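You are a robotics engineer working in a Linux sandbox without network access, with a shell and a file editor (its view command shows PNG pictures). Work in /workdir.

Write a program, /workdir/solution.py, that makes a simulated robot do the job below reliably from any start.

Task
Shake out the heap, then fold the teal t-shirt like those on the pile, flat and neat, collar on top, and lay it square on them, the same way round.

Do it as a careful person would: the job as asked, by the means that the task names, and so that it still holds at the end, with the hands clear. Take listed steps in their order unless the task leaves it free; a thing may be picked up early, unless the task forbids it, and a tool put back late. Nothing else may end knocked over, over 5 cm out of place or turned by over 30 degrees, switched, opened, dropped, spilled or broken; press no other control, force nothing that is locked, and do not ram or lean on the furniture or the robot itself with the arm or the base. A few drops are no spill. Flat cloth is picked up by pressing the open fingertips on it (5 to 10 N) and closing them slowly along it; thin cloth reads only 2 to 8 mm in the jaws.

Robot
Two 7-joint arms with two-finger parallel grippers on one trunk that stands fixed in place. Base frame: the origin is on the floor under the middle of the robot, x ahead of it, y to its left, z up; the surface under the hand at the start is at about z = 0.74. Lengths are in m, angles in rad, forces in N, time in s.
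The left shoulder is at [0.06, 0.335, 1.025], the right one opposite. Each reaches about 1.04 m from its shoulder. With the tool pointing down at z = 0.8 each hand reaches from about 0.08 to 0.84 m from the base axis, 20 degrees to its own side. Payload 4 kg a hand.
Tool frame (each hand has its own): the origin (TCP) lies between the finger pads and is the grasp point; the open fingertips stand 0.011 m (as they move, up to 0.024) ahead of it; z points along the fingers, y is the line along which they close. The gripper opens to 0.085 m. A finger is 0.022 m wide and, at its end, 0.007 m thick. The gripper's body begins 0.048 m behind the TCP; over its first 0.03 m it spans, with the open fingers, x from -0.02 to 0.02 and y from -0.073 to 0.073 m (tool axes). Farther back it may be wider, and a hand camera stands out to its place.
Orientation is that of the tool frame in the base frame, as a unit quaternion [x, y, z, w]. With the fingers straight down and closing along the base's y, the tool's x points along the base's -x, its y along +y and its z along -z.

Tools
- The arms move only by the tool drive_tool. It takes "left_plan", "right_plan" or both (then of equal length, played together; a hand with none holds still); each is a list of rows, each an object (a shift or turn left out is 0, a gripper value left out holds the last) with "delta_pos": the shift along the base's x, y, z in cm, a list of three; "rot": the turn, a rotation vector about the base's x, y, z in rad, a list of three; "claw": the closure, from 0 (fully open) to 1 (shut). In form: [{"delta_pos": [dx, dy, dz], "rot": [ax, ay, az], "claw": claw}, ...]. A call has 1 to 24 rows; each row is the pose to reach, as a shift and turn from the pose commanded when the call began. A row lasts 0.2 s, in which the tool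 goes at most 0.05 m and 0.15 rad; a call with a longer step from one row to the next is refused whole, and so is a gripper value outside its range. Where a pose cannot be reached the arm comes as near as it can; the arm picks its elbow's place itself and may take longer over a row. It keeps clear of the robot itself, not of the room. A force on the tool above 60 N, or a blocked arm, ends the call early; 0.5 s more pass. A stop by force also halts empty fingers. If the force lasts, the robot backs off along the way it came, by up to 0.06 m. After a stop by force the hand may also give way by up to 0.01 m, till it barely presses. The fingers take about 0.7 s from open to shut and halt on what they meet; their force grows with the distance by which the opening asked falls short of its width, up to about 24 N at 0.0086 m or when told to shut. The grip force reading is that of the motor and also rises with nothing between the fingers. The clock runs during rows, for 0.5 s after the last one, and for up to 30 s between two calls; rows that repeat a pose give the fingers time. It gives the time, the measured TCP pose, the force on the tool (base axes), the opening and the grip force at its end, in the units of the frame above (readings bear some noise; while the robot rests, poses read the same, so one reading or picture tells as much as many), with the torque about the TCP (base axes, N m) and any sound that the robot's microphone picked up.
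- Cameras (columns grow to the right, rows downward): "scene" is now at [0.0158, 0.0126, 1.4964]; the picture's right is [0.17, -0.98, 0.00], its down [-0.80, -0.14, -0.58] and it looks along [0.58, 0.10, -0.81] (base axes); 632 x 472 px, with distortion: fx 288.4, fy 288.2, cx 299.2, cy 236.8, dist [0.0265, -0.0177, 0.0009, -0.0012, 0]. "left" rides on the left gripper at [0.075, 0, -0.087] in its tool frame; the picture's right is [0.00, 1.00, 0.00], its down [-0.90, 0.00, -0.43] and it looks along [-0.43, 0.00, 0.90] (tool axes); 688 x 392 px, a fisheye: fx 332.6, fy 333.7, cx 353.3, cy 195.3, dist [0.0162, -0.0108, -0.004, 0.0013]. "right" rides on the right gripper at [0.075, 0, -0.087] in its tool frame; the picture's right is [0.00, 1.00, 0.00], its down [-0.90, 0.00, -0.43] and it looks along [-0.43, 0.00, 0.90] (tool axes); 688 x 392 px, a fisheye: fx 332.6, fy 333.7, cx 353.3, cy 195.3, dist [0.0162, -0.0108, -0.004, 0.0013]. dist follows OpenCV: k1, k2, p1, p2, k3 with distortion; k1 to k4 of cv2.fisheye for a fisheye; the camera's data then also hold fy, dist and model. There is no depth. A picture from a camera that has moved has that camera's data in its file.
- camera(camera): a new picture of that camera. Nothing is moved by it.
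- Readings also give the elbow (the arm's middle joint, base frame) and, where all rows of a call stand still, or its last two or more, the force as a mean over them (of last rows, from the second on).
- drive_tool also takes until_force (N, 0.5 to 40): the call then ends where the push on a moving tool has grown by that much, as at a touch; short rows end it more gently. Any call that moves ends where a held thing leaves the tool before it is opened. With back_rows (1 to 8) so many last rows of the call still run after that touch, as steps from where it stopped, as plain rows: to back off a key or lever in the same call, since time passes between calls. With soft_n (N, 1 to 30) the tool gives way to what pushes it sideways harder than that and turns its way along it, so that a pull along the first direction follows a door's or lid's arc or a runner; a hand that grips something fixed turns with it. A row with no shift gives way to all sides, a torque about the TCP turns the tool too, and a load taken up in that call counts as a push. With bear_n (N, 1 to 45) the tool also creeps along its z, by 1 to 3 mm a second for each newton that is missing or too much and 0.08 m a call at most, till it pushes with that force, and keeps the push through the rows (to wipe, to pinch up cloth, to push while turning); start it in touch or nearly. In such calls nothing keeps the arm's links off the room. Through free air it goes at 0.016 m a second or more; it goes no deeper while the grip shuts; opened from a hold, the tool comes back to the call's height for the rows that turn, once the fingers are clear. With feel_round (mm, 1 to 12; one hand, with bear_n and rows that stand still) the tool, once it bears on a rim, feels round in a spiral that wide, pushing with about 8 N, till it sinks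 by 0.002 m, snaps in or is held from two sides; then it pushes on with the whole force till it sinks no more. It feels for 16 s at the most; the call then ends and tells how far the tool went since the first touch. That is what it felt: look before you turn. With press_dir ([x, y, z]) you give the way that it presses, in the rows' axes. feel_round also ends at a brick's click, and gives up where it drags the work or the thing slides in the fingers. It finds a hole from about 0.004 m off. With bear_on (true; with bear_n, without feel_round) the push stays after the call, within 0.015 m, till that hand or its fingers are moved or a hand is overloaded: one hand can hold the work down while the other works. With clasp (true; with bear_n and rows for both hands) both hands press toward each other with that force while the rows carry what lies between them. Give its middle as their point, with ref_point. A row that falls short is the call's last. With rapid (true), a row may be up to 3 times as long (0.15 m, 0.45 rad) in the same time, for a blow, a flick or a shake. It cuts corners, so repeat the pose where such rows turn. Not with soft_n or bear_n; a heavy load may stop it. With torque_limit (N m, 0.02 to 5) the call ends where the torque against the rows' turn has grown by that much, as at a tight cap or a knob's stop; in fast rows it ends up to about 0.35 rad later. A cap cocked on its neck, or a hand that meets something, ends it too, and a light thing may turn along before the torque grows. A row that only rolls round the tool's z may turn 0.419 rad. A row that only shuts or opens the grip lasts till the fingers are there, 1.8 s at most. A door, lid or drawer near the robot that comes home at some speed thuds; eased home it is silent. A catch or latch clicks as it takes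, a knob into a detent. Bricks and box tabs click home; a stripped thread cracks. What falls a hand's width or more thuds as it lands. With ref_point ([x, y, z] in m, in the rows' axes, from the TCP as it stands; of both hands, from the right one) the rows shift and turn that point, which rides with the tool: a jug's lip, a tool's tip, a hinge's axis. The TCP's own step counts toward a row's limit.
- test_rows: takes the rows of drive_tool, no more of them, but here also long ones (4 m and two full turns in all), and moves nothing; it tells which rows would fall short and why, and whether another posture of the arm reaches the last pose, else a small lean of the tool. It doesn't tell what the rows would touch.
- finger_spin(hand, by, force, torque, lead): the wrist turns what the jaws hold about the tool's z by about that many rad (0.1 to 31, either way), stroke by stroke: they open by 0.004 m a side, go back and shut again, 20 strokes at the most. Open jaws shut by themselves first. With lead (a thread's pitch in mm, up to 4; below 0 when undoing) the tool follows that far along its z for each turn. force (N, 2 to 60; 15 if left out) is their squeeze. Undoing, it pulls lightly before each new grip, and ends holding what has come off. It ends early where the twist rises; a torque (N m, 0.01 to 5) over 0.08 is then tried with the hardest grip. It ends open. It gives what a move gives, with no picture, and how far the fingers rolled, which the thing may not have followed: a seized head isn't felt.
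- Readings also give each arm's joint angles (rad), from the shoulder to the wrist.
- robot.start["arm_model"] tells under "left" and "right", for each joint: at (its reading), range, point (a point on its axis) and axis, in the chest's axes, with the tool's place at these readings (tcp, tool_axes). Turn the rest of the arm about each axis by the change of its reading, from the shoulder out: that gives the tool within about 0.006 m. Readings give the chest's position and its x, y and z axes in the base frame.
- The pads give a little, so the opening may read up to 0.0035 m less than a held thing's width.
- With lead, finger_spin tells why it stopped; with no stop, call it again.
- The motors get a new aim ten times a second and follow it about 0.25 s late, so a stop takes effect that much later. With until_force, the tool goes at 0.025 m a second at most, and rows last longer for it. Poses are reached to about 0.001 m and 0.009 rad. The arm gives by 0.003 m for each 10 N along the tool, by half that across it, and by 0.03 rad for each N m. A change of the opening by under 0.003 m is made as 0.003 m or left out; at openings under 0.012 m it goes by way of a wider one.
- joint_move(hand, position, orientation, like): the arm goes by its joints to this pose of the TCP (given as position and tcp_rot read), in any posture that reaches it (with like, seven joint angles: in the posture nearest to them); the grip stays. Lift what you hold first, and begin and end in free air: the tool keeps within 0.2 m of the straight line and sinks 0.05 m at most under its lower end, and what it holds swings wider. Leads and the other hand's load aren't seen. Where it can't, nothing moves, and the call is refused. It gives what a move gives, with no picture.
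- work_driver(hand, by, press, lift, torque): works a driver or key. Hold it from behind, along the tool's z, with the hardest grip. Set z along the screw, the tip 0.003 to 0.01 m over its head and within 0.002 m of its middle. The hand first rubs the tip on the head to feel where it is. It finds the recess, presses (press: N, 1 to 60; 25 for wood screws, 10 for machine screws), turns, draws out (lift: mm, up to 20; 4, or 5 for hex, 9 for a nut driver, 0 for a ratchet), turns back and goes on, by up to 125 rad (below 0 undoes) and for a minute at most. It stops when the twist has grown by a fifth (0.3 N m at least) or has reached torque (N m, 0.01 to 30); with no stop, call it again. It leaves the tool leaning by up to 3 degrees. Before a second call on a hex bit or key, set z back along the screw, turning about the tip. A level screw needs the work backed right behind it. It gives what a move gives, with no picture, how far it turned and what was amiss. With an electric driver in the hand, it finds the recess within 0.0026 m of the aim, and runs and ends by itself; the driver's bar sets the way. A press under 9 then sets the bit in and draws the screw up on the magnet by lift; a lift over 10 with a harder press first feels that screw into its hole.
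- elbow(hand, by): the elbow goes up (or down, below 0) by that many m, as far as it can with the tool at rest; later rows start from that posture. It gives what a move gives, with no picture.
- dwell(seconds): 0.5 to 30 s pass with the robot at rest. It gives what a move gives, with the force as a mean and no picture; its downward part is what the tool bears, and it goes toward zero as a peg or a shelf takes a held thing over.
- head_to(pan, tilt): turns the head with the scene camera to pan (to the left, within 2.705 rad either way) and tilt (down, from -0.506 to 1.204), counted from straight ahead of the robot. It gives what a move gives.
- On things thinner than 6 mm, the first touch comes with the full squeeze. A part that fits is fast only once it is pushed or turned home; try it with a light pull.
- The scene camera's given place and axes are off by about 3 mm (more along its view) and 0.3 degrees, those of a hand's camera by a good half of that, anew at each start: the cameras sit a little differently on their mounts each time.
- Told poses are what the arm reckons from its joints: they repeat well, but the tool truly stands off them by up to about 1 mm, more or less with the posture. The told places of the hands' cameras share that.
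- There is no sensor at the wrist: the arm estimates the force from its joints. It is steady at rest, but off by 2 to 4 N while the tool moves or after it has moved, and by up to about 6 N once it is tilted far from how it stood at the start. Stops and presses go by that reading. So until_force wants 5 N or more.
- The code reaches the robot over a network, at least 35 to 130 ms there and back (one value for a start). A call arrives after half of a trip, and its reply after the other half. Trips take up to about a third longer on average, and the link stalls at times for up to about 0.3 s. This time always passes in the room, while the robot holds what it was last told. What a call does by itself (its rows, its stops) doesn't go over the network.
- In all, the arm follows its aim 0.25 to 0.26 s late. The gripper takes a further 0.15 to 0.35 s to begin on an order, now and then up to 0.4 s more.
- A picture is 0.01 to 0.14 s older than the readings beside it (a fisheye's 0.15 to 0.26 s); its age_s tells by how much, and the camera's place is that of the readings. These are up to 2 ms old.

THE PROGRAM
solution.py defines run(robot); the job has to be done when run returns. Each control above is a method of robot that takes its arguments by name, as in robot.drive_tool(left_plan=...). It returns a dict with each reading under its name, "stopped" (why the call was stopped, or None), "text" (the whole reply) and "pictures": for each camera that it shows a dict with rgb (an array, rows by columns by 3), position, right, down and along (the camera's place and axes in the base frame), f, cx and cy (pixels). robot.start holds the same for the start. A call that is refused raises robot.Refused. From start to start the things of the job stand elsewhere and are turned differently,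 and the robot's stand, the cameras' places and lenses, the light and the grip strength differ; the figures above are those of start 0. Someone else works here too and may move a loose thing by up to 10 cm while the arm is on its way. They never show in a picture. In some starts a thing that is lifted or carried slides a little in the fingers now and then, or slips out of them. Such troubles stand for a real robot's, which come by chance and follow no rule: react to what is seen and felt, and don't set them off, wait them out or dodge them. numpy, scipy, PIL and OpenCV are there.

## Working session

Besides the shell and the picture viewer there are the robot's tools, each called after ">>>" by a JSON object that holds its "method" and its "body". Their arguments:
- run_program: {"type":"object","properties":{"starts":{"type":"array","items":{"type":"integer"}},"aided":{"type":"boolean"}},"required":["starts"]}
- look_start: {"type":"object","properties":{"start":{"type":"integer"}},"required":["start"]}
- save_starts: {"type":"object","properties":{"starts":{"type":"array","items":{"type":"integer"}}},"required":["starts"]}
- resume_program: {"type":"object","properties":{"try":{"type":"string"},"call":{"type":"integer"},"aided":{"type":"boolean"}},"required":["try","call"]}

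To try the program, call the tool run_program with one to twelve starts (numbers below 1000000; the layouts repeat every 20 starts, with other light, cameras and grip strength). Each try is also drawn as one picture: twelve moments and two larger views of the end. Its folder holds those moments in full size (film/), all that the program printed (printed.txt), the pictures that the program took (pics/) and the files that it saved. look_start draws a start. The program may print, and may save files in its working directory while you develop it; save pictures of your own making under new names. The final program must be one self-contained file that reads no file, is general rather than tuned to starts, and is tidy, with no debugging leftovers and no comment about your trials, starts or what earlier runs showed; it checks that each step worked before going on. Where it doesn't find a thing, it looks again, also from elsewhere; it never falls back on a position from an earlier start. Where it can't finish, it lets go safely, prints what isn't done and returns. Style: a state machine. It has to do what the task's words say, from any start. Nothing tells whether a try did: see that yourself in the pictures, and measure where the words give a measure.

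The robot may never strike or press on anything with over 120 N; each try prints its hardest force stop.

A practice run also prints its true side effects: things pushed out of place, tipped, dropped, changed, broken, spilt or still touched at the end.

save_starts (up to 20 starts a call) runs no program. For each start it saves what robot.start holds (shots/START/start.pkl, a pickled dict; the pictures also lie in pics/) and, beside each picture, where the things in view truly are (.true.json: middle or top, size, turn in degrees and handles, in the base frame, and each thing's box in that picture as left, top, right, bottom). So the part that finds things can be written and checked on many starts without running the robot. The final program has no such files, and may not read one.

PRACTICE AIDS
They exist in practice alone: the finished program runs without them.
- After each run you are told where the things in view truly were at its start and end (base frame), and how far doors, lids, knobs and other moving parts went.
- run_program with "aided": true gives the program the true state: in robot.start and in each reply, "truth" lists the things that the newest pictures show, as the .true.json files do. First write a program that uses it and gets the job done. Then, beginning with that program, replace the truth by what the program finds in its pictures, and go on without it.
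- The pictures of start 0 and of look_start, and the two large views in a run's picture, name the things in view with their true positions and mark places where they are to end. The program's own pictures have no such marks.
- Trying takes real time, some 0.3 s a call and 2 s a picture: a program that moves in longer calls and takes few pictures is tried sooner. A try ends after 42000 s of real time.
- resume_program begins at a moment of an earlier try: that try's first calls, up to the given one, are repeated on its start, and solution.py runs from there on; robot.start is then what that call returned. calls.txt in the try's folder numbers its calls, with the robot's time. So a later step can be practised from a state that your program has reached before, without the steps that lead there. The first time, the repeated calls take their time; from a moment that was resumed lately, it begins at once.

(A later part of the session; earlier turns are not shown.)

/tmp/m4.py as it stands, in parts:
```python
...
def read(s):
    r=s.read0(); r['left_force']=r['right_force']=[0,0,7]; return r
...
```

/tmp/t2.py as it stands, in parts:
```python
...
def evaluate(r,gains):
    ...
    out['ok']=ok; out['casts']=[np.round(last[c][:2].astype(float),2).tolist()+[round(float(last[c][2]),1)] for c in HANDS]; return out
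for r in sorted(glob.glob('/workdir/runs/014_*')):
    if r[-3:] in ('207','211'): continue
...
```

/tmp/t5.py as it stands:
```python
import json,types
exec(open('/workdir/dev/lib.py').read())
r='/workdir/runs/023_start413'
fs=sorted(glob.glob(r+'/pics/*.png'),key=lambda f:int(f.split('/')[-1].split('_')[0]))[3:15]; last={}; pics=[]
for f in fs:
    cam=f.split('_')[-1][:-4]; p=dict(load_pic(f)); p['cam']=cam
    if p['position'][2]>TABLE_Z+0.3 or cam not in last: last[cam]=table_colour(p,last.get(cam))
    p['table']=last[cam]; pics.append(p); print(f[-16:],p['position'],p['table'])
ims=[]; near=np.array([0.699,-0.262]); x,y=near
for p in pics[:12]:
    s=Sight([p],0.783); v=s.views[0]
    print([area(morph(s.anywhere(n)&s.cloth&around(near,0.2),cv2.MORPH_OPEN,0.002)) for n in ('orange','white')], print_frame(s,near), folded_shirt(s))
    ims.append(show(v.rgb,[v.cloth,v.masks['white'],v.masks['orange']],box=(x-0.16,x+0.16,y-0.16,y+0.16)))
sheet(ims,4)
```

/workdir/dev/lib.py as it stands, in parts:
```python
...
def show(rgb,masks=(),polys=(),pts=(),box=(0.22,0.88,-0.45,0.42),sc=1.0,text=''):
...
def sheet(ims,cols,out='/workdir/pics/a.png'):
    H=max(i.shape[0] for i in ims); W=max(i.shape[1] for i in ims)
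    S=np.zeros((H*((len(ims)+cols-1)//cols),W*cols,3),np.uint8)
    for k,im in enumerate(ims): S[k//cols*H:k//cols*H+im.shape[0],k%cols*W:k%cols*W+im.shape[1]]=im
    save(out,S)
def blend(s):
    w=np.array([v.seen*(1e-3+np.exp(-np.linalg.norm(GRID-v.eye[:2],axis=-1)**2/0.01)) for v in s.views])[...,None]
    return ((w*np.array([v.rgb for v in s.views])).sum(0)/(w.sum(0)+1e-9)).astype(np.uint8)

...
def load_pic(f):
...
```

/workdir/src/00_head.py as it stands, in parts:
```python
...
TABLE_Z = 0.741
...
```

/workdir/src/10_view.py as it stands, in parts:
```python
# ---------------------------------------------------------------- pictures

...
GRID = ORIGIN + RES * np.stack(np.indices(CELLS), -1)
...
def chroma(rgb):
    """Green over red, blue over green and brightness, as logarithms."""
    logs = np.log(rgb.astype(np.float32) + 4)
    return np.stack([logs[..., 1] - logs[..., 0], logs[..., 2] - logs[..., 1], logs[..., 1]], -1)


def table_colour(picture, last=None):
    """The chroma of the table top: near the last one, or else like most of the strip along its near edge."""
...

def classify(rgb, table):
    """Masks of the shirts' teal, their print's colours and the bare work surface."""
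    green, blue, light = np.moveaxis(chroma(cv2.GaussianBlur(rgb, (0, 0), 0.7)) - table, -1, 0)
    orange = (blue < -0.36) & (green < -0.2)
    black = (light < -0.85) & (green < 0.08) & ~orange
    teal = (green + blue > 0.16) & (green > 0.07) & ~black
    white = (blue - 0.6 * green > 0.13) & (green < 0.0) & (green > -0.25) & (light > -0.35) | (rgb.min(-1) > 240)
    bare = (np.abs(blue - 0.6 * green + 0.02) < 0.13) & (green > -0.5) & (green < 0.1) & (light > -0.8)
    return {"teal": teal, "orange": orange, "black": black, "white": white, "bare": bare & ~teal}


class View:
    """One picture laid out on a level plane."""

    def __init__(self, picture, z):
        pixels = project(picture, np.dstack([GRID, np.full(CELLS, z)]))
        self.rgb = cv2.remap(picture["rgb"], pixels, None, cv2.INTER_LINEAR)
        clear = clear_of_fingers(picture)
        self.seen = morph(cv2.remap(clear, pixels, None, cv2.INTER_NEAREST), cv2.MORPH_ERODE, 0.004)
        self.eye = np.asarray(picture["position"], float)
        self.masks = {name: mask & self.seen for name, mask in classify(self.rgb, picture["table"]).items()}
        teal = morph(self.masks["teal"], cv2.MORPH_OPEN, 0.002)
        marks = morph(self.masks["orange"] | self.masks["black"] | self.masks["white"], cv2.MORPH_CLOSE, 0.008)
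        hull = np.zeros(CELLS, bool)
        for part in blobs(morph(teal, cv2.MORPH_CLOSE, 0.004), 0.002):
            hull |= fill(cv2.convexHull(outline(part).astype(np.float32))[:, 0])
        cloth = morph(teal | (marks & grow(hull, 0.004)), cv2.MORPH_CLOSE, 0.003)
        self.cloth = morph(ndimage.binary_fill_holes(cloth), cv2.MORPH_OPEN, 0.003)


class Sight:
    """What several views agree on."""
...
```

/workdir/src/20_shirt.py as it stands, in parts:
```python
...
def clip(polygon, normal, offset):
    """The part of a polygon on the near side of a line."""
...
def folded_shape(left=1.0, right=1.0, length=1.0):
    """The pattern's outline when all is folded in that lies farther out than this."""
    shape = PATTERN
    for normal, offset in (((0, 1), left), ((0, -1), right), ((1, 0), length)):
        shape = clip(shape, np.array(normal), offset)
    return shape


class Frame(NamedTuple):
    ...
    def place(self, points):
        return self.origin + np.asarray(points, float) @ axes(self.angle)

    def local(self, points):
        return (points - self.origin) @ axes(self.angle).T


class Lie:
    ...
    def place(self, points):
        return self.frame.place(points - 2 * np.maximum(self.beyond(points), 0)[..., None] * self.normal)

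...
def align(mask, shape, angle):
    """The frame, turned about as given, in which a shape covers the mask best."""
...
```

```bash
cd /workdir && python - <<'EOF'
s=open('src/10_view.py').read()
a=s.index('def classify'); b=s.index('class View')
s=s[:a]+'''def classify(rgb, table):
    """Masks of the shirts' teal, their print's colours and the bare work surface; overexposed ones count too."""
    rgb = cv2.GaussianBlur(rgb, (0, 0), 0.7)
    green, blue, light = np.moveaxis(chroma(rgb) - table, -1, 0)
    orange = (blue < -0.36) & ((green < -0.2) | (rgb[..., 0] > 230))
    black = (light < -0.85) & (green < 0.08) & ~orange
    teal = (green + blue > 0.16) & (green > 0.07) & ~black
    white = (blue - 0.6 * green > 0.13) & (green < 0.0) & (green > -0.25) & (light > -0.35) | (rgb.min(-1) > 240)
    bare = (np.abs(blue - 0.6 * green + 0.02) < 0.13) & (green > -0.5) & (green < 0.1) & (light > -0.8)
    return {"teal": teal, "orange": orange, "black": black, "white": white, "bare": bare & ~teal}


'''+s[b:]
open('src/10_view.py','w').write(s)
s=open('/tmp/t2.py').read()
s=s[:s.index("for r in sorted(glob.glob('/workdir/runs/014_*'))")]+'''
import pickle
E=pickle.load(open('/tmp/expo.pkl','rb')); G0={c:{int(v[0]):v[3] for v in E[c]} for c in E}
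target=float(sys.argv[2]); which=sys.argv[3].split(',')
for r in sorted(glob.glob('/workdir/runs/014_*')):
    if r[-3:] in ('207','211'): continue
    n=int(r[-3:])
    g={c:np.exp(rng.uniform(-0.04,0.04,3)*(1,0,1))*(target/G0[c][n] if c in which else 1) for c in ('left','right','scene')}
    try: o=evaluate(r,g)
    except Exception as e: print(n,'EXC',repr(e)); continue
    print(r[-3:],'OK ' if o.get('ok') and all(o['ok']) else 'BAD',np.array(o['pile'] or 0),[int(b) for b in o.get('ok',[])],o.get('casts') or g)
'''
open('/tmp/t7.py','w').write(s)
EOF
python /tmp/t5.py | tail -12 | cut -c1-120
(python /tmp/t7.py 1 225 right > /tmp/o1 & python /tmp/t7.py 2 225 left > /tmp/o2; wait; python /tmp/t7.py 3 245 left,right > /tmp/o3 & python /tmp/t7.py 4 80 left,right > /tmp/o4; wait); for i in 1 2 3 4; do echo; cut -c1-150 /tmp/o$i; done
```

```text
[0.002604, 0.003028] Frame(origin=array([ 0.792, -0.252]), angle=-3.0438307094491623, match=0.0) Pile(frame=Frame(origin
[0.00258, 0.003028] Frame(origin=array([ 0.789, -0.249]), angle=-3.0571161642953344, match=0.0) None
[0.002336, 0.0032559999999999998] Frame(origin=array([ 0.796, -0.262]), angle=-3.107382783225562, match=0.0) Pile(frame=
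[0.002156, 0.0031] Frame(origin=array([ 0.796, -0.263]), angle=3.1222977764919957, match=0.0) Pile(frame=Frame(origin=ar
[0.002232, 0.003016] Frame(origin=array([ 0.795, -0.256]), angle=-3.096710930333284, match=0.0) Pile(frame=Frame(origin=
[0.0025039999999999997, 0.003116] Frame(origin=array([ 0.795, -0.261]), angle=-3.1074530093404364, match=0.0) Pile(frame
[0.002668, 0.0028959999999999997] Frame(origin=array([ 0.794, -0.263]), angle=-3.12033873272488, match=0.0) Pile(frame=F
[0.00248, 0.002836] Frame(origin=array([ 0.793, -0.261]), angle=-3.1183433966596645, match=0.0) Pile(frame=Frame(origin=
[0.002264, 0.0029839999999999997] Frame(origin=array([ 0.796, -0.257]), angle=-3.0984332014578886, match=0.0) Pile(frame
[0.00244, 0.003168] Frame(origin=array([ 0.795, -0.263]), angle=-3.1158230697796707, match=0.0) Pile(frame=Frame(origin=
[0.0026, 0.002776] Frame(origin=array([ 0.796, -0.259]), angle=-3.082162941399088, match=0.0) None
[0.0024879999999999998, 0.003064] Frame(origin=array([ 0.794, -0.256]), angle=-3.130376402333093, match=0.0) Pile(frame=

200 OK  [0.005 0.164 0.188 0.781] [1, 1, 1, 1, 1, 1] [[0.1, -0.22, 4.9], [0.0, -0.22, 5.3]]
204 OK  [0.005 0.169 0.189 0.78 ] [1, 1, 1, 1, 1, 1] [[0.15, -0.18, 4.9], [0.13, -0.21, 5.4]]
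205 OK  [0.002 0.168 0.189 0.778] [1, 1, 1, 1, 1, 1] [[0.1, -0.21, 4.9], [0.11, -0.14, 5.3]]
208 BAD [0.002 0.167 0.186 0.776] [0, 1, 1, 1, 0, 1] [[0.13, -0.2, 5.0], [0.12, -0.21, 5.4]]
209 OK  [0.001 0.16  0.184 0.787] [1, 1, 1, 1, 1, 1] [[0.15, -0.2, 5.0], [0.15, -0.14, 5.3]]
212 OK  [0.002 0.164 0.186 0.78 ] [1, 1, 1, 1, 1, 1] [[0.12, -0.19, 5.0], [0.14, -0.16, 5.3]]
213 OK  [0.002 0.165 0.188 0.781] [1, 1, 1, 1, 1, 1] [[0.2, -0.08, 4.8], [0.11, -0.13, 5.3]]
214 OK  [0.002 0.165 0.186 0.783] [1, 1, 1, 1, 1, 1] [[0.05, -0.19, 4.9], [0.11, -0.2, 5.4]]
216 OK  [0.001 0.169 0.188 0.783] [1, 1, 1, 1, 1, 1] [[0.12, -0.14, 5.1], [0.19, -0.1, 5.3]]
218 OK  [0.005 0.169 0.19  0.774] [1, 1, 1, 1, 1, 1] [[0.1, -0.24, 5.1], [0.02, -0.22, 5.4]]

200 OK  [0.003 0.164 0.184 0.781] [1, 1, 1, 1, 1, 1] [[0.12, -0.16, 5.2], [0.07, -0.19, 5.0]]
204 OK  [0.005 0.169 0.188 0.78 ] [1, 1, 1, 1, 1, 1] [[0.09, -0.21, 5.2], [0.12, -0.2, 4.7]]
205 OK  [0.003 0.167 0.187 0.777] [1, 1, 1, 1, 1, 1] [[0.09, -0.24, 5.3], [0.09, -0.16, 4.9]]
208 OK  [0.003 0.169 0.189 0.776] [1, 1, 1, 1, 1, 1] [[0.09, -0.27, 5.2], [0.14, -0.19, 5.1]]
209 OK  [0.001 0.161 0.183 0.787] [1, 1, 1, 1, 1, 1] [[0.11, -0.17, 5.3], [0.12, -0.16, 5.0]]
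212 OK  [0.002 0.164 0.185 0.781] [1, 1, 1, 1, 1, 1] [[0.13, -0.23, 5.3], [0.15, -0.16, 5.0]]
213 OK  [0.003 0.165 0.189 0.781] [1, 1, 1, 1, 1, 1] [[0.18, -0.1, 5.3], [0.12, -0.15, 4.9]]
214 OK  [0.002 0.164 0.188 0.783] [1, 1, 1, 1, 1, 1] [[0.1, -0.14, 5.2], [0.11, -0.22, 5.2]]
216 OK  [0.001 0.169 0.187 0.783] [1, 1, 1, 1, 1, 1] [[0.13, -0.14, 5.3], [0.15, -0.16, 5.1]]
218 OK  [0.005 0.17  0.19  0.774] [1, 1, 1, 1, 1, 1] [[0.09, -0.2, 5.3], [0.09, -0.28, 5.0]]

200 OK  [0.004 0.163 0.186 0.781] [1, 1, 1, 1, 1, 1] [[0.13, -0.16, 5.3], [0.03, -0.23, 5.4]]
204 OK  [0.004 0.169 0.188 0.78 ] [1, 1, 1, 1, 1, 1] [[0.14, -0.18, 5.3], [0.13, -0.18, 5.4]]
205 BAD [0.002 0.169 0.189 0.775] [0, 1, 1, 1, 1, 1] [[0.06, -0.27, 5.4], [0.06, -0.2, 5.3]]
208 BAD [0.006 0.168 0.185 0.776] [0, 1, 1, 0, 0, 1] [[0.09, -0.22, 5.3], [0.14, -0.22, 5.4]]
209 BAD [0.003 0.161 0.187 0.787] [1, 1, 1, 1, 0, 1] [[0.13, -0.18, 5.3], [0.14, -0.16, 5.4]]
212 OK  [0.003 0.165 0.186 0.781] [1, 1, 1, 1, 1, 1] [[0.1, -0.24, 5.3], [0.09, -0.18, 5.3]]
213 BAD [0.003 0.165 0.189 0.782] [1, 1, 1, 0, 1, 1] [[0.14, -0.11, 5.4], [0.15, -0.15, 5.3]]
214 OK  [0.002 0.164 0.187 0.783] [1, 1, 1, 1, 1, 1] [[0.06, -0.19, 5.3], [0.06, -0.19, 5.4]]
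216 BAD [0.001 0.167 0.188 0.784] [0, 0, 1, 1, 1, 1] [[0.13, -0.19, 5.4], [0.16, -0.16, 5.4]]
218 BAD [0.004 0.169 0.188 0.774] [0, 1, 1, 1, 1, 1] [[0.1, -0.2, 5.4], [0.02, -0.28, 5.4]]

200 OK  [0.003 0.163 0.183 0.781] [1, 1, 1, 1, 1, 1] [[0.07, -0.14, 4.2], [0.07, -0.21, 4.4]]
204 OK  [0.004 0.168 0.186 0.78 ] [1, 1, 1, 1, 1, 1] [[0.1, -0.18, 4.2], [0.12, -0.15, 4.5]]
205 OK  [0.003 0.167 0.187 0.778] [1, 1, 1, 1, 1, 1] [[0.1, -0.2, 4.3], [0.06, -0.2, 4.3]]
208 OK  [0.003 0.169 0.188 0.775] [1, 1, 1, 1, 1, 1] [[0.07, -0.25, 4.2], [0.11, -0.17, 4.5]]
209 OK  [0.002 0.16  0.185 0.787] [1, 1, 1, 1, 1, 1] [[0.11, -0.19, 4.3], [0.14, -0.14, 4.3]]
212 OK  [0.002 0.165 0.186 0.781] [1, 1, 1, 1, 1, 1] [[0.14, -0.16, 4.3], [0.08, -0.15, 4.3]]
213 OK  [0.003 0.165 0.187 0.781] [1, 1, 1, 1, 1, 1] [[0.14, -0.11, 4.3], [0.15, -0.13, 4.3]]
214 OK  [0.002 0.164 0.185 0.783] [1, 1, 1, 1, 1, 1] [[0.08, -0.14, 4.2], [0.11, -0.18, 4.4]]
216 OK  [0.001 0.168 0.188 0.783] [1, 1, 1, 1, 1, 1] [[0.12, -0.16, 4.4], [0.14, -0.11, 4.3]]
218 OK  [0.004 0.169 0.189 0.774] [1, 1, 1, 1, 1, 1] [[0.06, -0.21, 4.4], [0.06, -0.23, 4.4]]
```

```bash
cd /workdir && cat > /tmp/t8.py <<'EOF'
import json,types,pickle
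exec(open('/workdir/dev/lib.py').read())
E=pickle.load(open('/tmp/expo.pkl','rb')); G0={c:{int(v[0]):v[3] for v in E[c]} for c in E}
ims=[]
for n,k,target in ((208,-4,225),(208,-5,225),(205,-4,245),(216,-4,245),(218,-4,245),(213,-1,245)):
    r=f'/workdir/runs/014_start{n}'
    fs=sorted(glob.glob(r+'/pics/*.png'))[3:]; last={}; pics=[]
    for f in fs:
        cam=f.split('_')[-1][:-4]; p=dict(load_pic(f)); p['rgb']=np.clip(p['rgb']*(target/G0[cam][n]),0,255).astype(np.uint8); p['cam']=cam
        if p['position'][2]>TABLE_Z+0.3 or cam not in last: last[cam]=table_colour(p,last.get(cam))
        p['table']=last[cam]; pics.append(p)
    looks=[pics[i:i+2] for i in range(6,len(pics)-1) if pics[i]['cam']=='left' and pics[i+1]['cam']=='right' and abs(pics[i]['position'][0]-0.45)<0.012 and pics[i]['position'][2]>1.2]
    s=Sight(looks[k],TABLE_Z+0.004)
    for v,p in zip(s.views,looks[k]):
        ims.append(show(v.rgb,[v.cloth,v.masks['teal'],v.masks['orange']],box=(0.22,0.78,-0.25,0.4),sc=0.52,text=f'{n} {p["cam"]}'))
        m=v.rgb[(v.rgb[...,1]>252)&s.cloth]
        if len(m): print(n,p['cam'],p['table'],len(m),np.percentile(m,[5,50,95,99.5],axis=0).tolist())
sheet(ims,4)
EOF
python /tmp/t8.py
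```

```text
208 left [ 0.114 -0.243  5.204] 402 [[254.0, 253.0, 225.0], [255.0, 255.0, 236.0], [255.0, 255.0, 246.0], [255.0, 255.0, 247.0]]
208 right [ 0.127 -0.234  5.333] 12685 [[175.0, 254.0, 232.0], [196.0, 255.0, 254.0], [255.0, 255.0, 255.0], [255.0, 255.0, 255.0]]
208 left [ 0.112 -0.239  5.268] 977 [[254.0, 254.0, 228.0], [255.0, 255.0, 252.0], [255.0, 255.0, 255.0], [255.0, 255.0, 255.0]]
208 right [ 0.129 -0.241  5.308] 9347 [[174.0, 254.0, 229.0], [188.0, 255.0, 244.0], [255.0, 255.0, 255.0], [255.0, 255.0, 255.0]]
205 left [ 0.087 -0.238  5.434] 16087 [[181.0, 254.0, 228.0], [204.0, 255.0, 254.0], [253.0, 255.0, 255.0], [255.0, 255.0, 255.0]]
205 right [ 0.105 -0.2    5.366] 11653 [[178.0, 254.0, 238.0], [195.0, 255.0, 255.0], [255.0, 255.0, 255.0], [255.0, 255.0, 255.0]]
216 left [ 0.163 -0.165  5.407] 13586 [[170.0, 255.0, 246.0], [193.0, 255.0, 255.0], [229.0, 255.0, 255.0], [255.0, 255.0, 255.0]]
216 right [ 0.158 -0.146  5.361] 9054 [[169.0, 254.0, 246.0], [183.0, 255.0, 255.0], [228.0, 255.0, 255.0], [255.0, 255.0, 255.0]]
218 left [ 0.087 -0.236  5.403] 12975 [[184.0, 254.0, 231.0], [209.0, 255.0, 255.0], [253.0, 255.0, 255.0], [255.0, 255.0, 255.0]]
218 right [ 0.058 -0.252  5.361] 6566 [[188.0, 254.0, 223.0], [203.0, 255.0, 240.0], [216.0, 255.0, 253.0], [255.0, 255.0, 255.0]]
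213 left [ 0.179 -0.126  5.389] 6177 [[169.0, 254.0, 254.0], [194.0, 255.0, 255.0], [255.0, 255.0, 255.0], [255.0, 255.0, 255.0]]
213 right [ 0.142 -0.129  5.347] 2949 [[170.0, 253.0, 250.0], [182.0, 255.0, 255.0], [255.0, 255.0, 255.0], [255.0, 255.0, 255.0]]
```

View /workdir/pics/a.png

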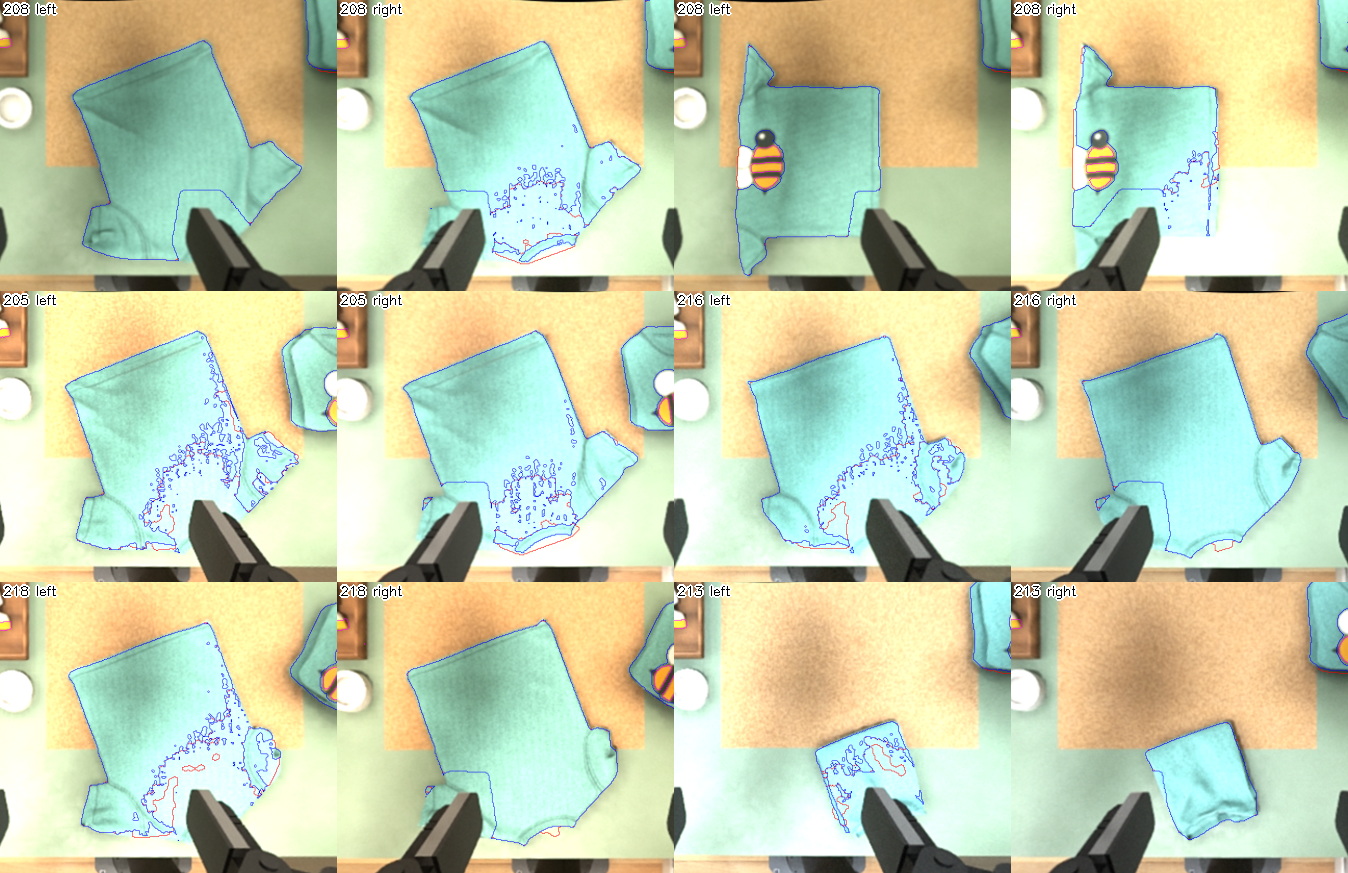

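```bash
cd /workdir && python - <<'EOF'
s=open('src/10_view.py').read()
s=s.replace('''    orange = (blue < -0.36) & ((green < -0.2) | (rgb[..., 0] > 230))
    black = (light < -0.85) & (green < 0.08) & ~orange
    teal = (green + blue > 0.16) & (green > 0.07) & ~black
    white = (blue - 0.6 * green > 0.13) & (green < 0.0) & (green > -0.25) & (light > -0.35) | (rgb.min(-1) > 240)
''','''    full_red, full_green, full_blue = np.moveaxis(rgb > 238, -1, 0)
    orange = (blue < -0.36) & ((green < -0.2) | full_red)
    black = (light < -0.85) & (green < 0.08) & ~orange
    teal = (green + blue > 0.16) & ((green > 0.07) | (full_green & (rgb[..., 0] < 228))) & ~black
    white = (((blue - 0.6 * green > 0.13) & (green < 0.0) & (green > -0.25) & (light > -0.35) & ~teal)
             | (full_red & full_green & full_blue))
''')
open('src/10_view.py','w').write(s)
EOF
python /tmp/t5.py | tail -12 | cut -c1-120
(python /tmp/t7.py 1 225 right > /tmp/o1 & python /tmp/t7.py 2 225 left > /tmp/o2; wait; python /tmp/t7.py 3 245 left,right > /tmp/o3 & python /tmp/t7.py 4 205 left,right > /tmp/o4; wait;  python /tmp/t2.py 1 > /tmp/o5 & python /tmp/t2.py 6 > /tmp/o6; wait); for i in 1 2 3 4 5 6; do echo $i $(grep -c OK /tmp/o$i); grep -v OK /tmp/o$i | cut -c1-150; done
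```

```text
[0.002604, 0.003028] Frame(origin=array([ 0.792, -0.252]), angle=-3.0438307094491623, match=0.0) Pile(frame=Frame(origin
[0.00258, 0.003028] Frame(origin=array([ 0.789, -0.249]), angle=-3.0571161642953344, match=0.0) None
[0.002336, 0.0032559999999999998] Frame(origin=array([ 0.796, -0.262]), angle=-3.107382783225562, match=0.0) Pile(frame=
[0.00212, 0.0031] Frame(origin=array([ 0.796, -0.262]), angle=3.1233800095798685, match=0.0) Pile(frame=Frame(origin=arr
[0.002188, 0.003016] Frame(origin=array([ 0.795, -0.257]), angle=-3.100408341868855, match=0.0) Pile(frame=Frame(origin=
[0.0025039999999999997, 0.003116] Frame(origin=array([ 0.795, -0.261]), angle=-3.1074530093404364, match=0.0) Pile(frame
[0.002668, 0.0028959999999999997] Frame(origin=array([ 0.794, -0.263]), angle=-3.12033873272488, match=0.0) Pile(frame=F
[0.00248, 0.002836] Frame(origin=array([ 0.793, -0.261]), angle=-3.1183433966596645, match=0.0) Pile(frame=Frame(origin=
[0.002224, 0.0029839999999999997] Frame(origin=array([ 0.796, -0.257]), angle=-3.0985309514684873, match=0.0) Pile(frame
[0.00244, 0.003168] Frame(origin=array([ 0.795, -0.263]), angle=-3.1158230697796707, match=0.0) Pile(frame=Frame(origin=
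[0.0026, 0.002776] Frame(origin=array([ 0.796, -0.259]), angle=-3.082162941399088, match=0.0) None
[0.0024879999999999998, 0.003064] Frame(origin=array([ 0.794, -0.256]), angle=-3.130376402333093, match=0.0) Pile(frame=
1 10
2 10
3 9
208 BAD [0.003 0.168 0.188 0.776] [1, 1, 1, 1, 0, 1] [[0.09, -0.22, 5.3], [0.14, -0.22, 5.4]]
4 10
5 10
6 10
```

```bash
cd /workdir && cat /tmp/c6.py; python /tmp/c6.py 023_start419 1 30 5
```

```text
import sys,glob
exec(open('/workdir/dev/lib.py').read())
r=sys.argv[1]; lo,hi=int(sys.argv[2]),int(sys.argv[3])
fs=[f for f in sorted(glob.glob(f'/workdir/runs/{r}/pics/*.png')) if lo<=int(f.split('/')[-1].split('_')[0])<=hi]
T={int(l.split()[0]):l.split()[1] for l in open(f'/workdir/runs/{r}/calls.txt')}
ims=[]
for a,b in zip(fs,fs[1:]):
    na,nb=(int(f.split('/')[-1].split('_')[0]) for f in (a,b))
    if nb!=na+1 or 'scene' in a+b: continue
    p,q=load_pic(a),load_pic(b)
    if min(p['position'][2],q['position'][2])<1.1 or p['position'][0]>0.6 and p['position'][2]>1.2: continue
    s=Sight([p,q] if 'left' in a else [p],0.745 if 'left' in a else 0.8)
    ims.append(show(blend(s),box=(0.22,0.86,-0.45,0.42),sc=0.36,text='%d t=%s'%(na,T.get(na))))
sheet(ims,int(sys.argv[4]))
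```

View /workdir/pics/a.png

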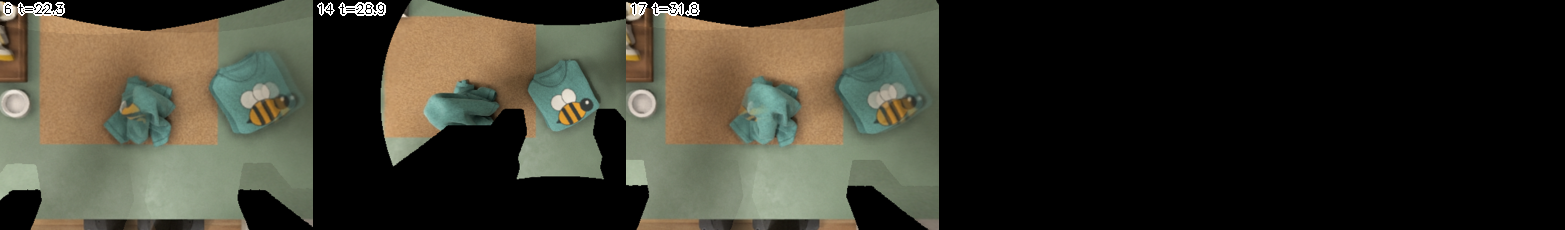

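```bash
cd /workdir && python /tmp/c6.py 023_start419 17 480 5
```

```text
(no output)
```

View /workdir/pics/a.png

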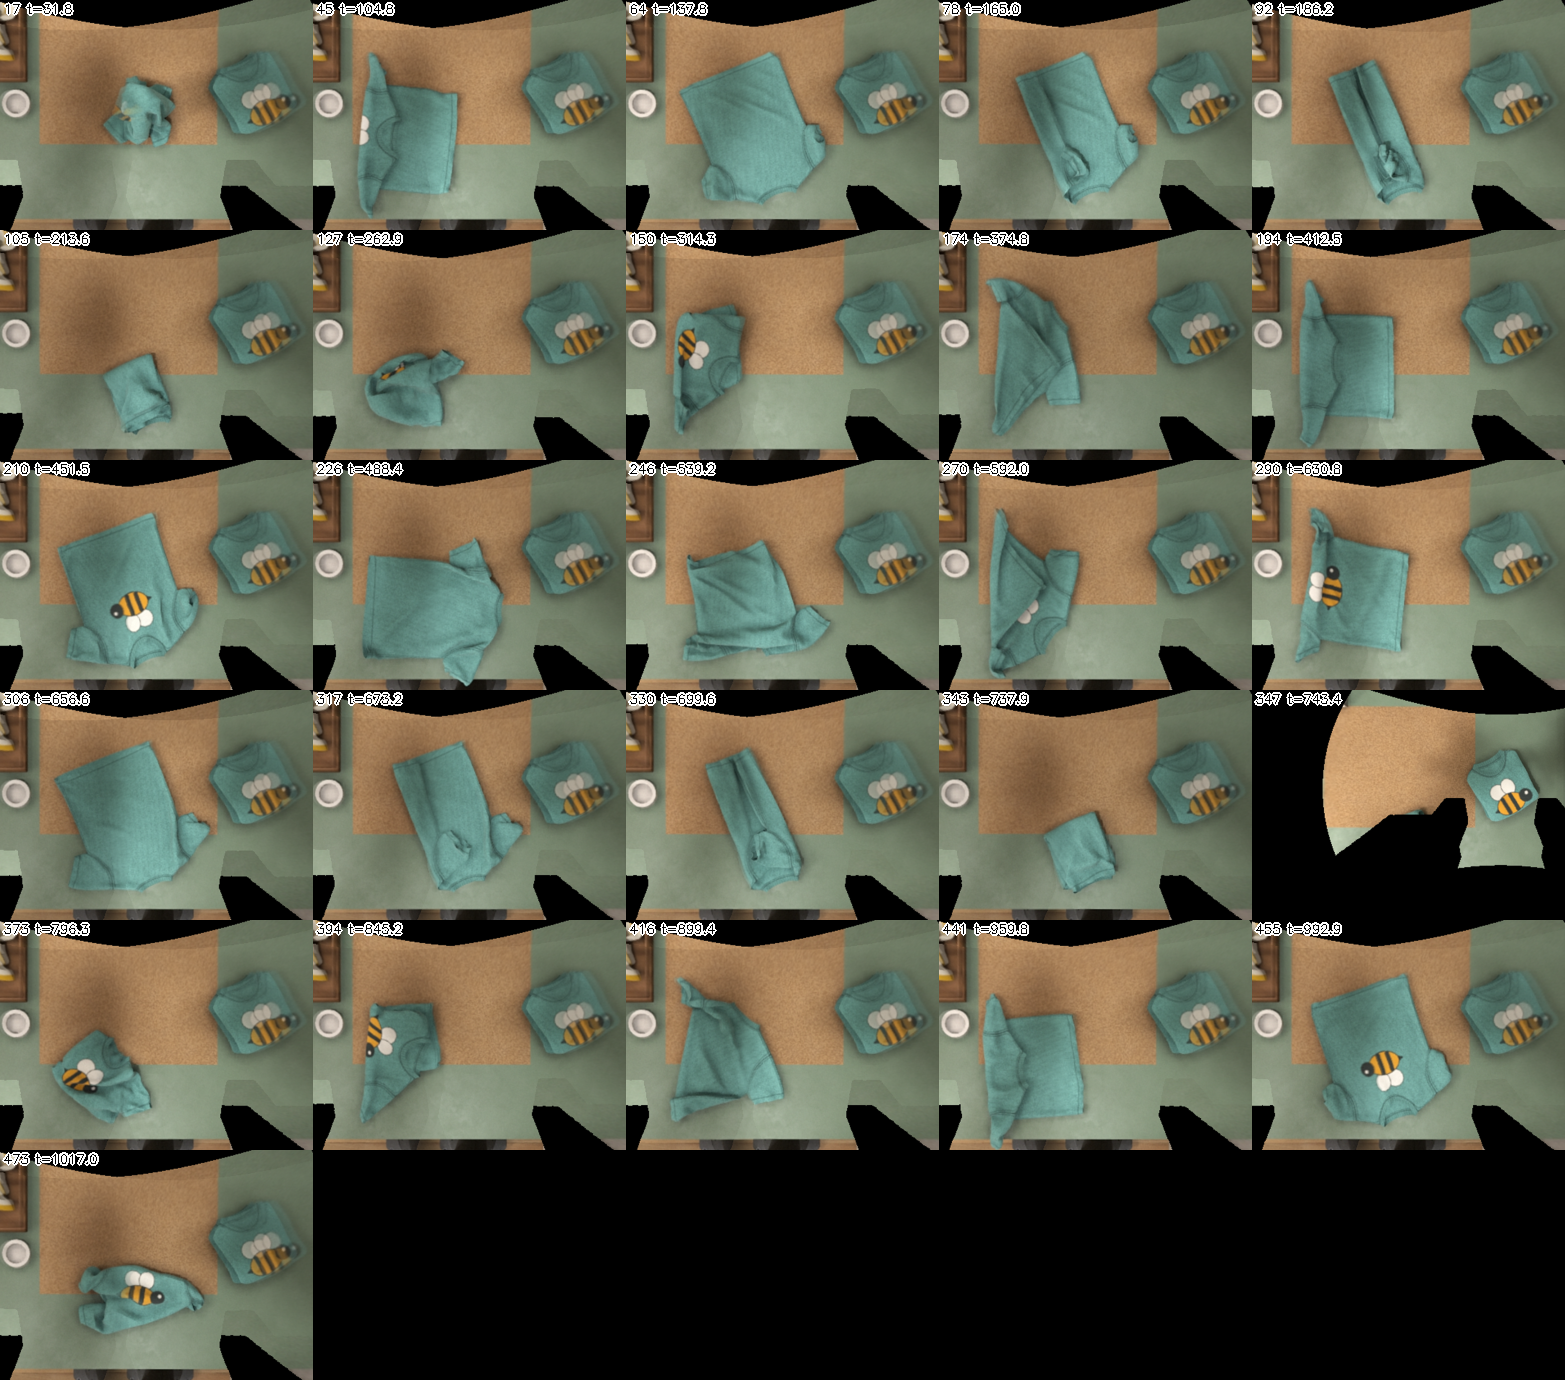

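```bash
cd /workdir && cat > /tmp/t9.py <<'EOF'
import pickle
exec(open('/workdir/dev/lib.py').read())
ims=[]; rows=[]
for r in sorted(glob.glob('/workdir/runs/013_*')+glob.glob('/workdir/runs/02[23]_*')):
    fs=sorted(glob.glob(r+'/s*.pkl'),key=lambda f:int(f.split('/s')[-1][:-4]) if f.split('/s')[-1][:-4].isdigit() else -1)
    D=[pickle.load(open(f,'rb')) for f in fs if f.split('/s')[-1][:-4].isdigit()]
    for a,b in zip(D,D[1:]):
        if a['tag'] in ('after fold_side','after fold_hem') and b['tag']=='after examine' and b['mask'] is not None and a['folds']:
            fr=align(b['mask'],folded_shape(**a['folds']),a['frame'][1]); L=fr.local(GRID[b['mask']]); kept=len(b['folds'])==len(a['folds'])
            rows.append((len(a['folds']),fr.match,kept))
            if not kept or fr.match<0.885:
                t='%s folds %d match %.3f kept %d\nlen %.3f w %.3f..%.3f half %.3f'%(r[-12:],len(a['folds']),fr.match,kept,np.ptp(L[:,0]),L[:,1].min(),L[:,1].max(),a['folds']['left']); print(t.replace('\n',' '))
                ims.append(show(blend(Sight(b['pictures'],b['z'])),[b['mask']],[fr.place(folded_shape(**a['folds']))],box=(0.22,0.74,-0.22,0.34),sc=0.6,text=t))
rows=np.array(rows)
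for k in (1,2,3): print(k,np.sort(rows[rows[:,0]==k,1]).round(2))
sheet(ims[:16],4)
EOF
python /tmp/t9.py
```

```text
022_start302 folds 1 match 0.881 kept 1 len 0.381 w -0.168..0.076 half 0.080
022_start306 folds 3 match 0.880 kept 1 len 0.193 w -0.083..0.078 half 0.083
023_start402 folds 1 match 0.938 kept 0 len 0.385 w -0.216..0.081 half 0.080
023_start403 folds 2 match 0.883 kept 1 len 0.385 w -0.083..0.077 half 0.082
023_start406 folds 2 match 0.869 kept 1 len 0.386 w -0.078..0.084 half 0.082
023_start417 folds 2 match 0.885 kept 1 len 0.389 w -0.078..0.079 half 0.080
023_start419 folds 2 match 0.861 kept 1 len 0.386 w -0.072..0.074 half 0.081
023_start419 folds 3 match 0.859 kept 0 len 0.194 w -0.080..0.070 half 0.081
1 [0.88 0.89 0.9  0.9  0.9  0.9  0.91 0.91 0.91 0.91 0.91 0.91 0.92 0.92 0.92 0.92 0.92 0.92 0.92 0.92 0.92 0.92 0.93 0.93 0.93 0.93 0.93 0.93 0.93 0.93 0.94 0.94 0.94 0.94 0.94
 0.95 0.95 0.95 0.95 0.96 0.97]
2 [0.86 0.87 0.88 0.88 0.89 0.89 0.89 0.89 0.9  0.9  0.9  0.91 0.91 0.92 0.92 0.92 0.92 0.92 0.92 0.92 0.92 0.93 0.93 0.93 0.93 0.93 0.93 0.93 0.93 0.94 0.94 0.94 0.94 0.95 0.95
 0.96 0.96 0.96 0.97]
3 [0.86 0.88 0.89 0.89 0.9  0.9  0.9  0.91 0.91 0.92 0.93 0.93 0.93 0.93 0.93 0.93 0.94 0.94 0.94 0.94 0.94 0.94 0.94 0.94 0.94 0.94 0.95 0.95 0.95 0.95 0.95 0.96 0.96 0.96 0.96
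 0.96 0.96 0.96]
```

View /workdir/pics/a.png

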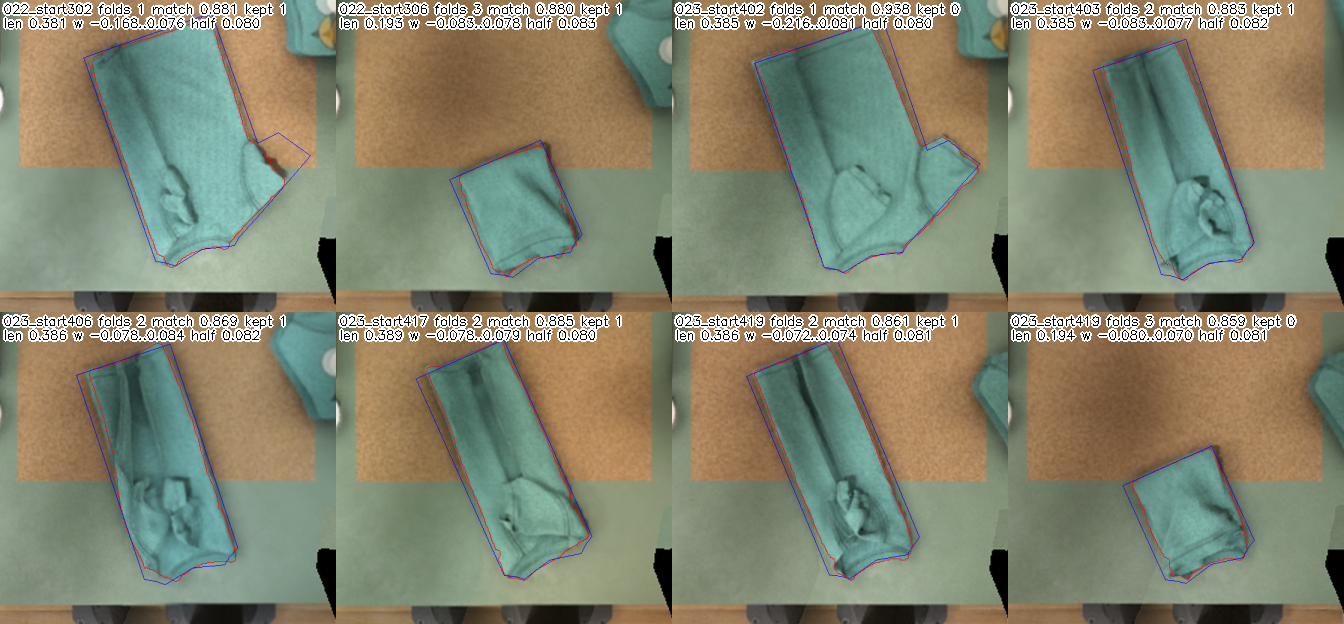

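```bash
cd /workdir && python dev/judge.py 023_start401 023_start402 023_start403 023_start406 023_start408 023_start410 023_start415 023_start417; grep -h "truth" runs/023_start406/log.txt | tail -1; python - <<'EOF'
import json
for t in json.load(open('/workdir/shots/1006/pics/000_scene.true.json')):
    if isinstance(t,dict) and 'folded' in t.get('name',''): print(t)
EOF
for s in 401 402 403 406 408 410 415 417; do grep -h "truth" runs/023_start$s/log.txt | tail -1 | sed 's/.*top/top/'; done
```

```text
023_start401 size 17.8 x 20.0 edges [ 0.2 -0.8 -0.1  0.6] out 0.8 fill 0.92 turn -2
023_start402 size 16.8 x 19.3 edges [-0.4 -0.2 -0.2 -1. ] out 0.6 fill 0.92 turn -4
023_start403 size 17.2 x 19.7 edges [-0.1 -0.1 -0.1 -0.7] out 0.6 fill 0.92 turn nan
023_start406 size 17.1 x 20.0 edges [-0.1 -0.5  0.2 -0.4] out 1.4 fill 0.90 turn -1
023_start408 size 18.9 x 20.9 edges [ 1.   0.6 -0.   0.3] out 1.2 fill 0.88 turn -2
023_start410 size 18.1 x 20.0 edges [ 0.2 -1.  -0.1  1.2] out 0.8 fill 0.92 turn -4
023_start415 size 16.3 x 20.1 edges [-0.5 -1.1  0.7 -0.6] out 1.0 fill 0.92 turn -1
023_start417 size 18.5 x 20.2 edges [-0.1  1.2  0.5 -0.8] out 0.6 fill 0.90 turn -3
    truth own [[0.708, -0.16, 0.787], [0.749, -0.216, 0.786], [0.685, -0.26, 0.79], [0.631, -0.242, 0.79]] neck [0.75, -0.193, 0.783] top 0.824 open 0.27 centre [0.654, -0.234, 0.795] corners [[0.557, -0.202, 0.804], [0.624, -0.341, 0.803], [0.787, -0.236, 0.786], [0.678, -0.128, 0.802]]
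top 0.821 open 0.28 centre [0.736, -0.307, 0.796] corners [[0.645, -0.239, 0.807], [0.653, -0.38, 0.815], [0.841, -0.375, 0.793], [0.827, -0.216, 0.786]]
top 0.816 open 0.26 centre [0.726, -0.221, 0.795] corners [[0.641, -0.158, 0.801], [0.651, -0.301, 0.807], [0.832, -0.274, 0.791], [0.806, -0.124, 0.795]]
top 0.823 open 0.27 centre [0.703, -0.307, 0.796] corners [[0.607, -0.261, 0.812], [0.64, -0.403, 0.795], [0.819, -0.352, 0.789], [0.763, -0.202, 0.8]]
top 0.824 open 0.27 centre [0.654, -0.234, 0.795] corners [[0.557, -0.202, 0.804], [0.624, -0.341, 0.803], [0.787, -0.236, 0.786], [0.678, -0.128, 0.802]]
top 0.82 open 0.3 centre [0.731, -0.283, 0.795] corners [[0.652, -0.204, 0.804], [0.645, -0.359, 0.8], [0.824, -0.371, 0.787], [0.812, -0.185, 0.784]]
top 0.817 open 0.28 centre [0.606, -0.295, 0.796] corners [[0.499, -0.256, 0.811], [0.555, -0.399, 0.81], [0.72, -0.34, 0.793], [0.675, -0.189, 0.784]]
top 0.815 open 0.26 centre [0.661, -0.269, 0.795] corners [[0.555, -0.229, 0.806], [0.607, -0.367, 0.8], [0.781, -0.295, 0.789], [0.72, -0.158, 0.789]]
top 0.82 open 0.29 centre [0.687, -0.315, 0.794] corners [[0.593, -0.384, 0.807], [0.767, -0.412, 0.787], [0.794, -0.242, 0.798], [0.612, -0.235, 0.809]]
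```

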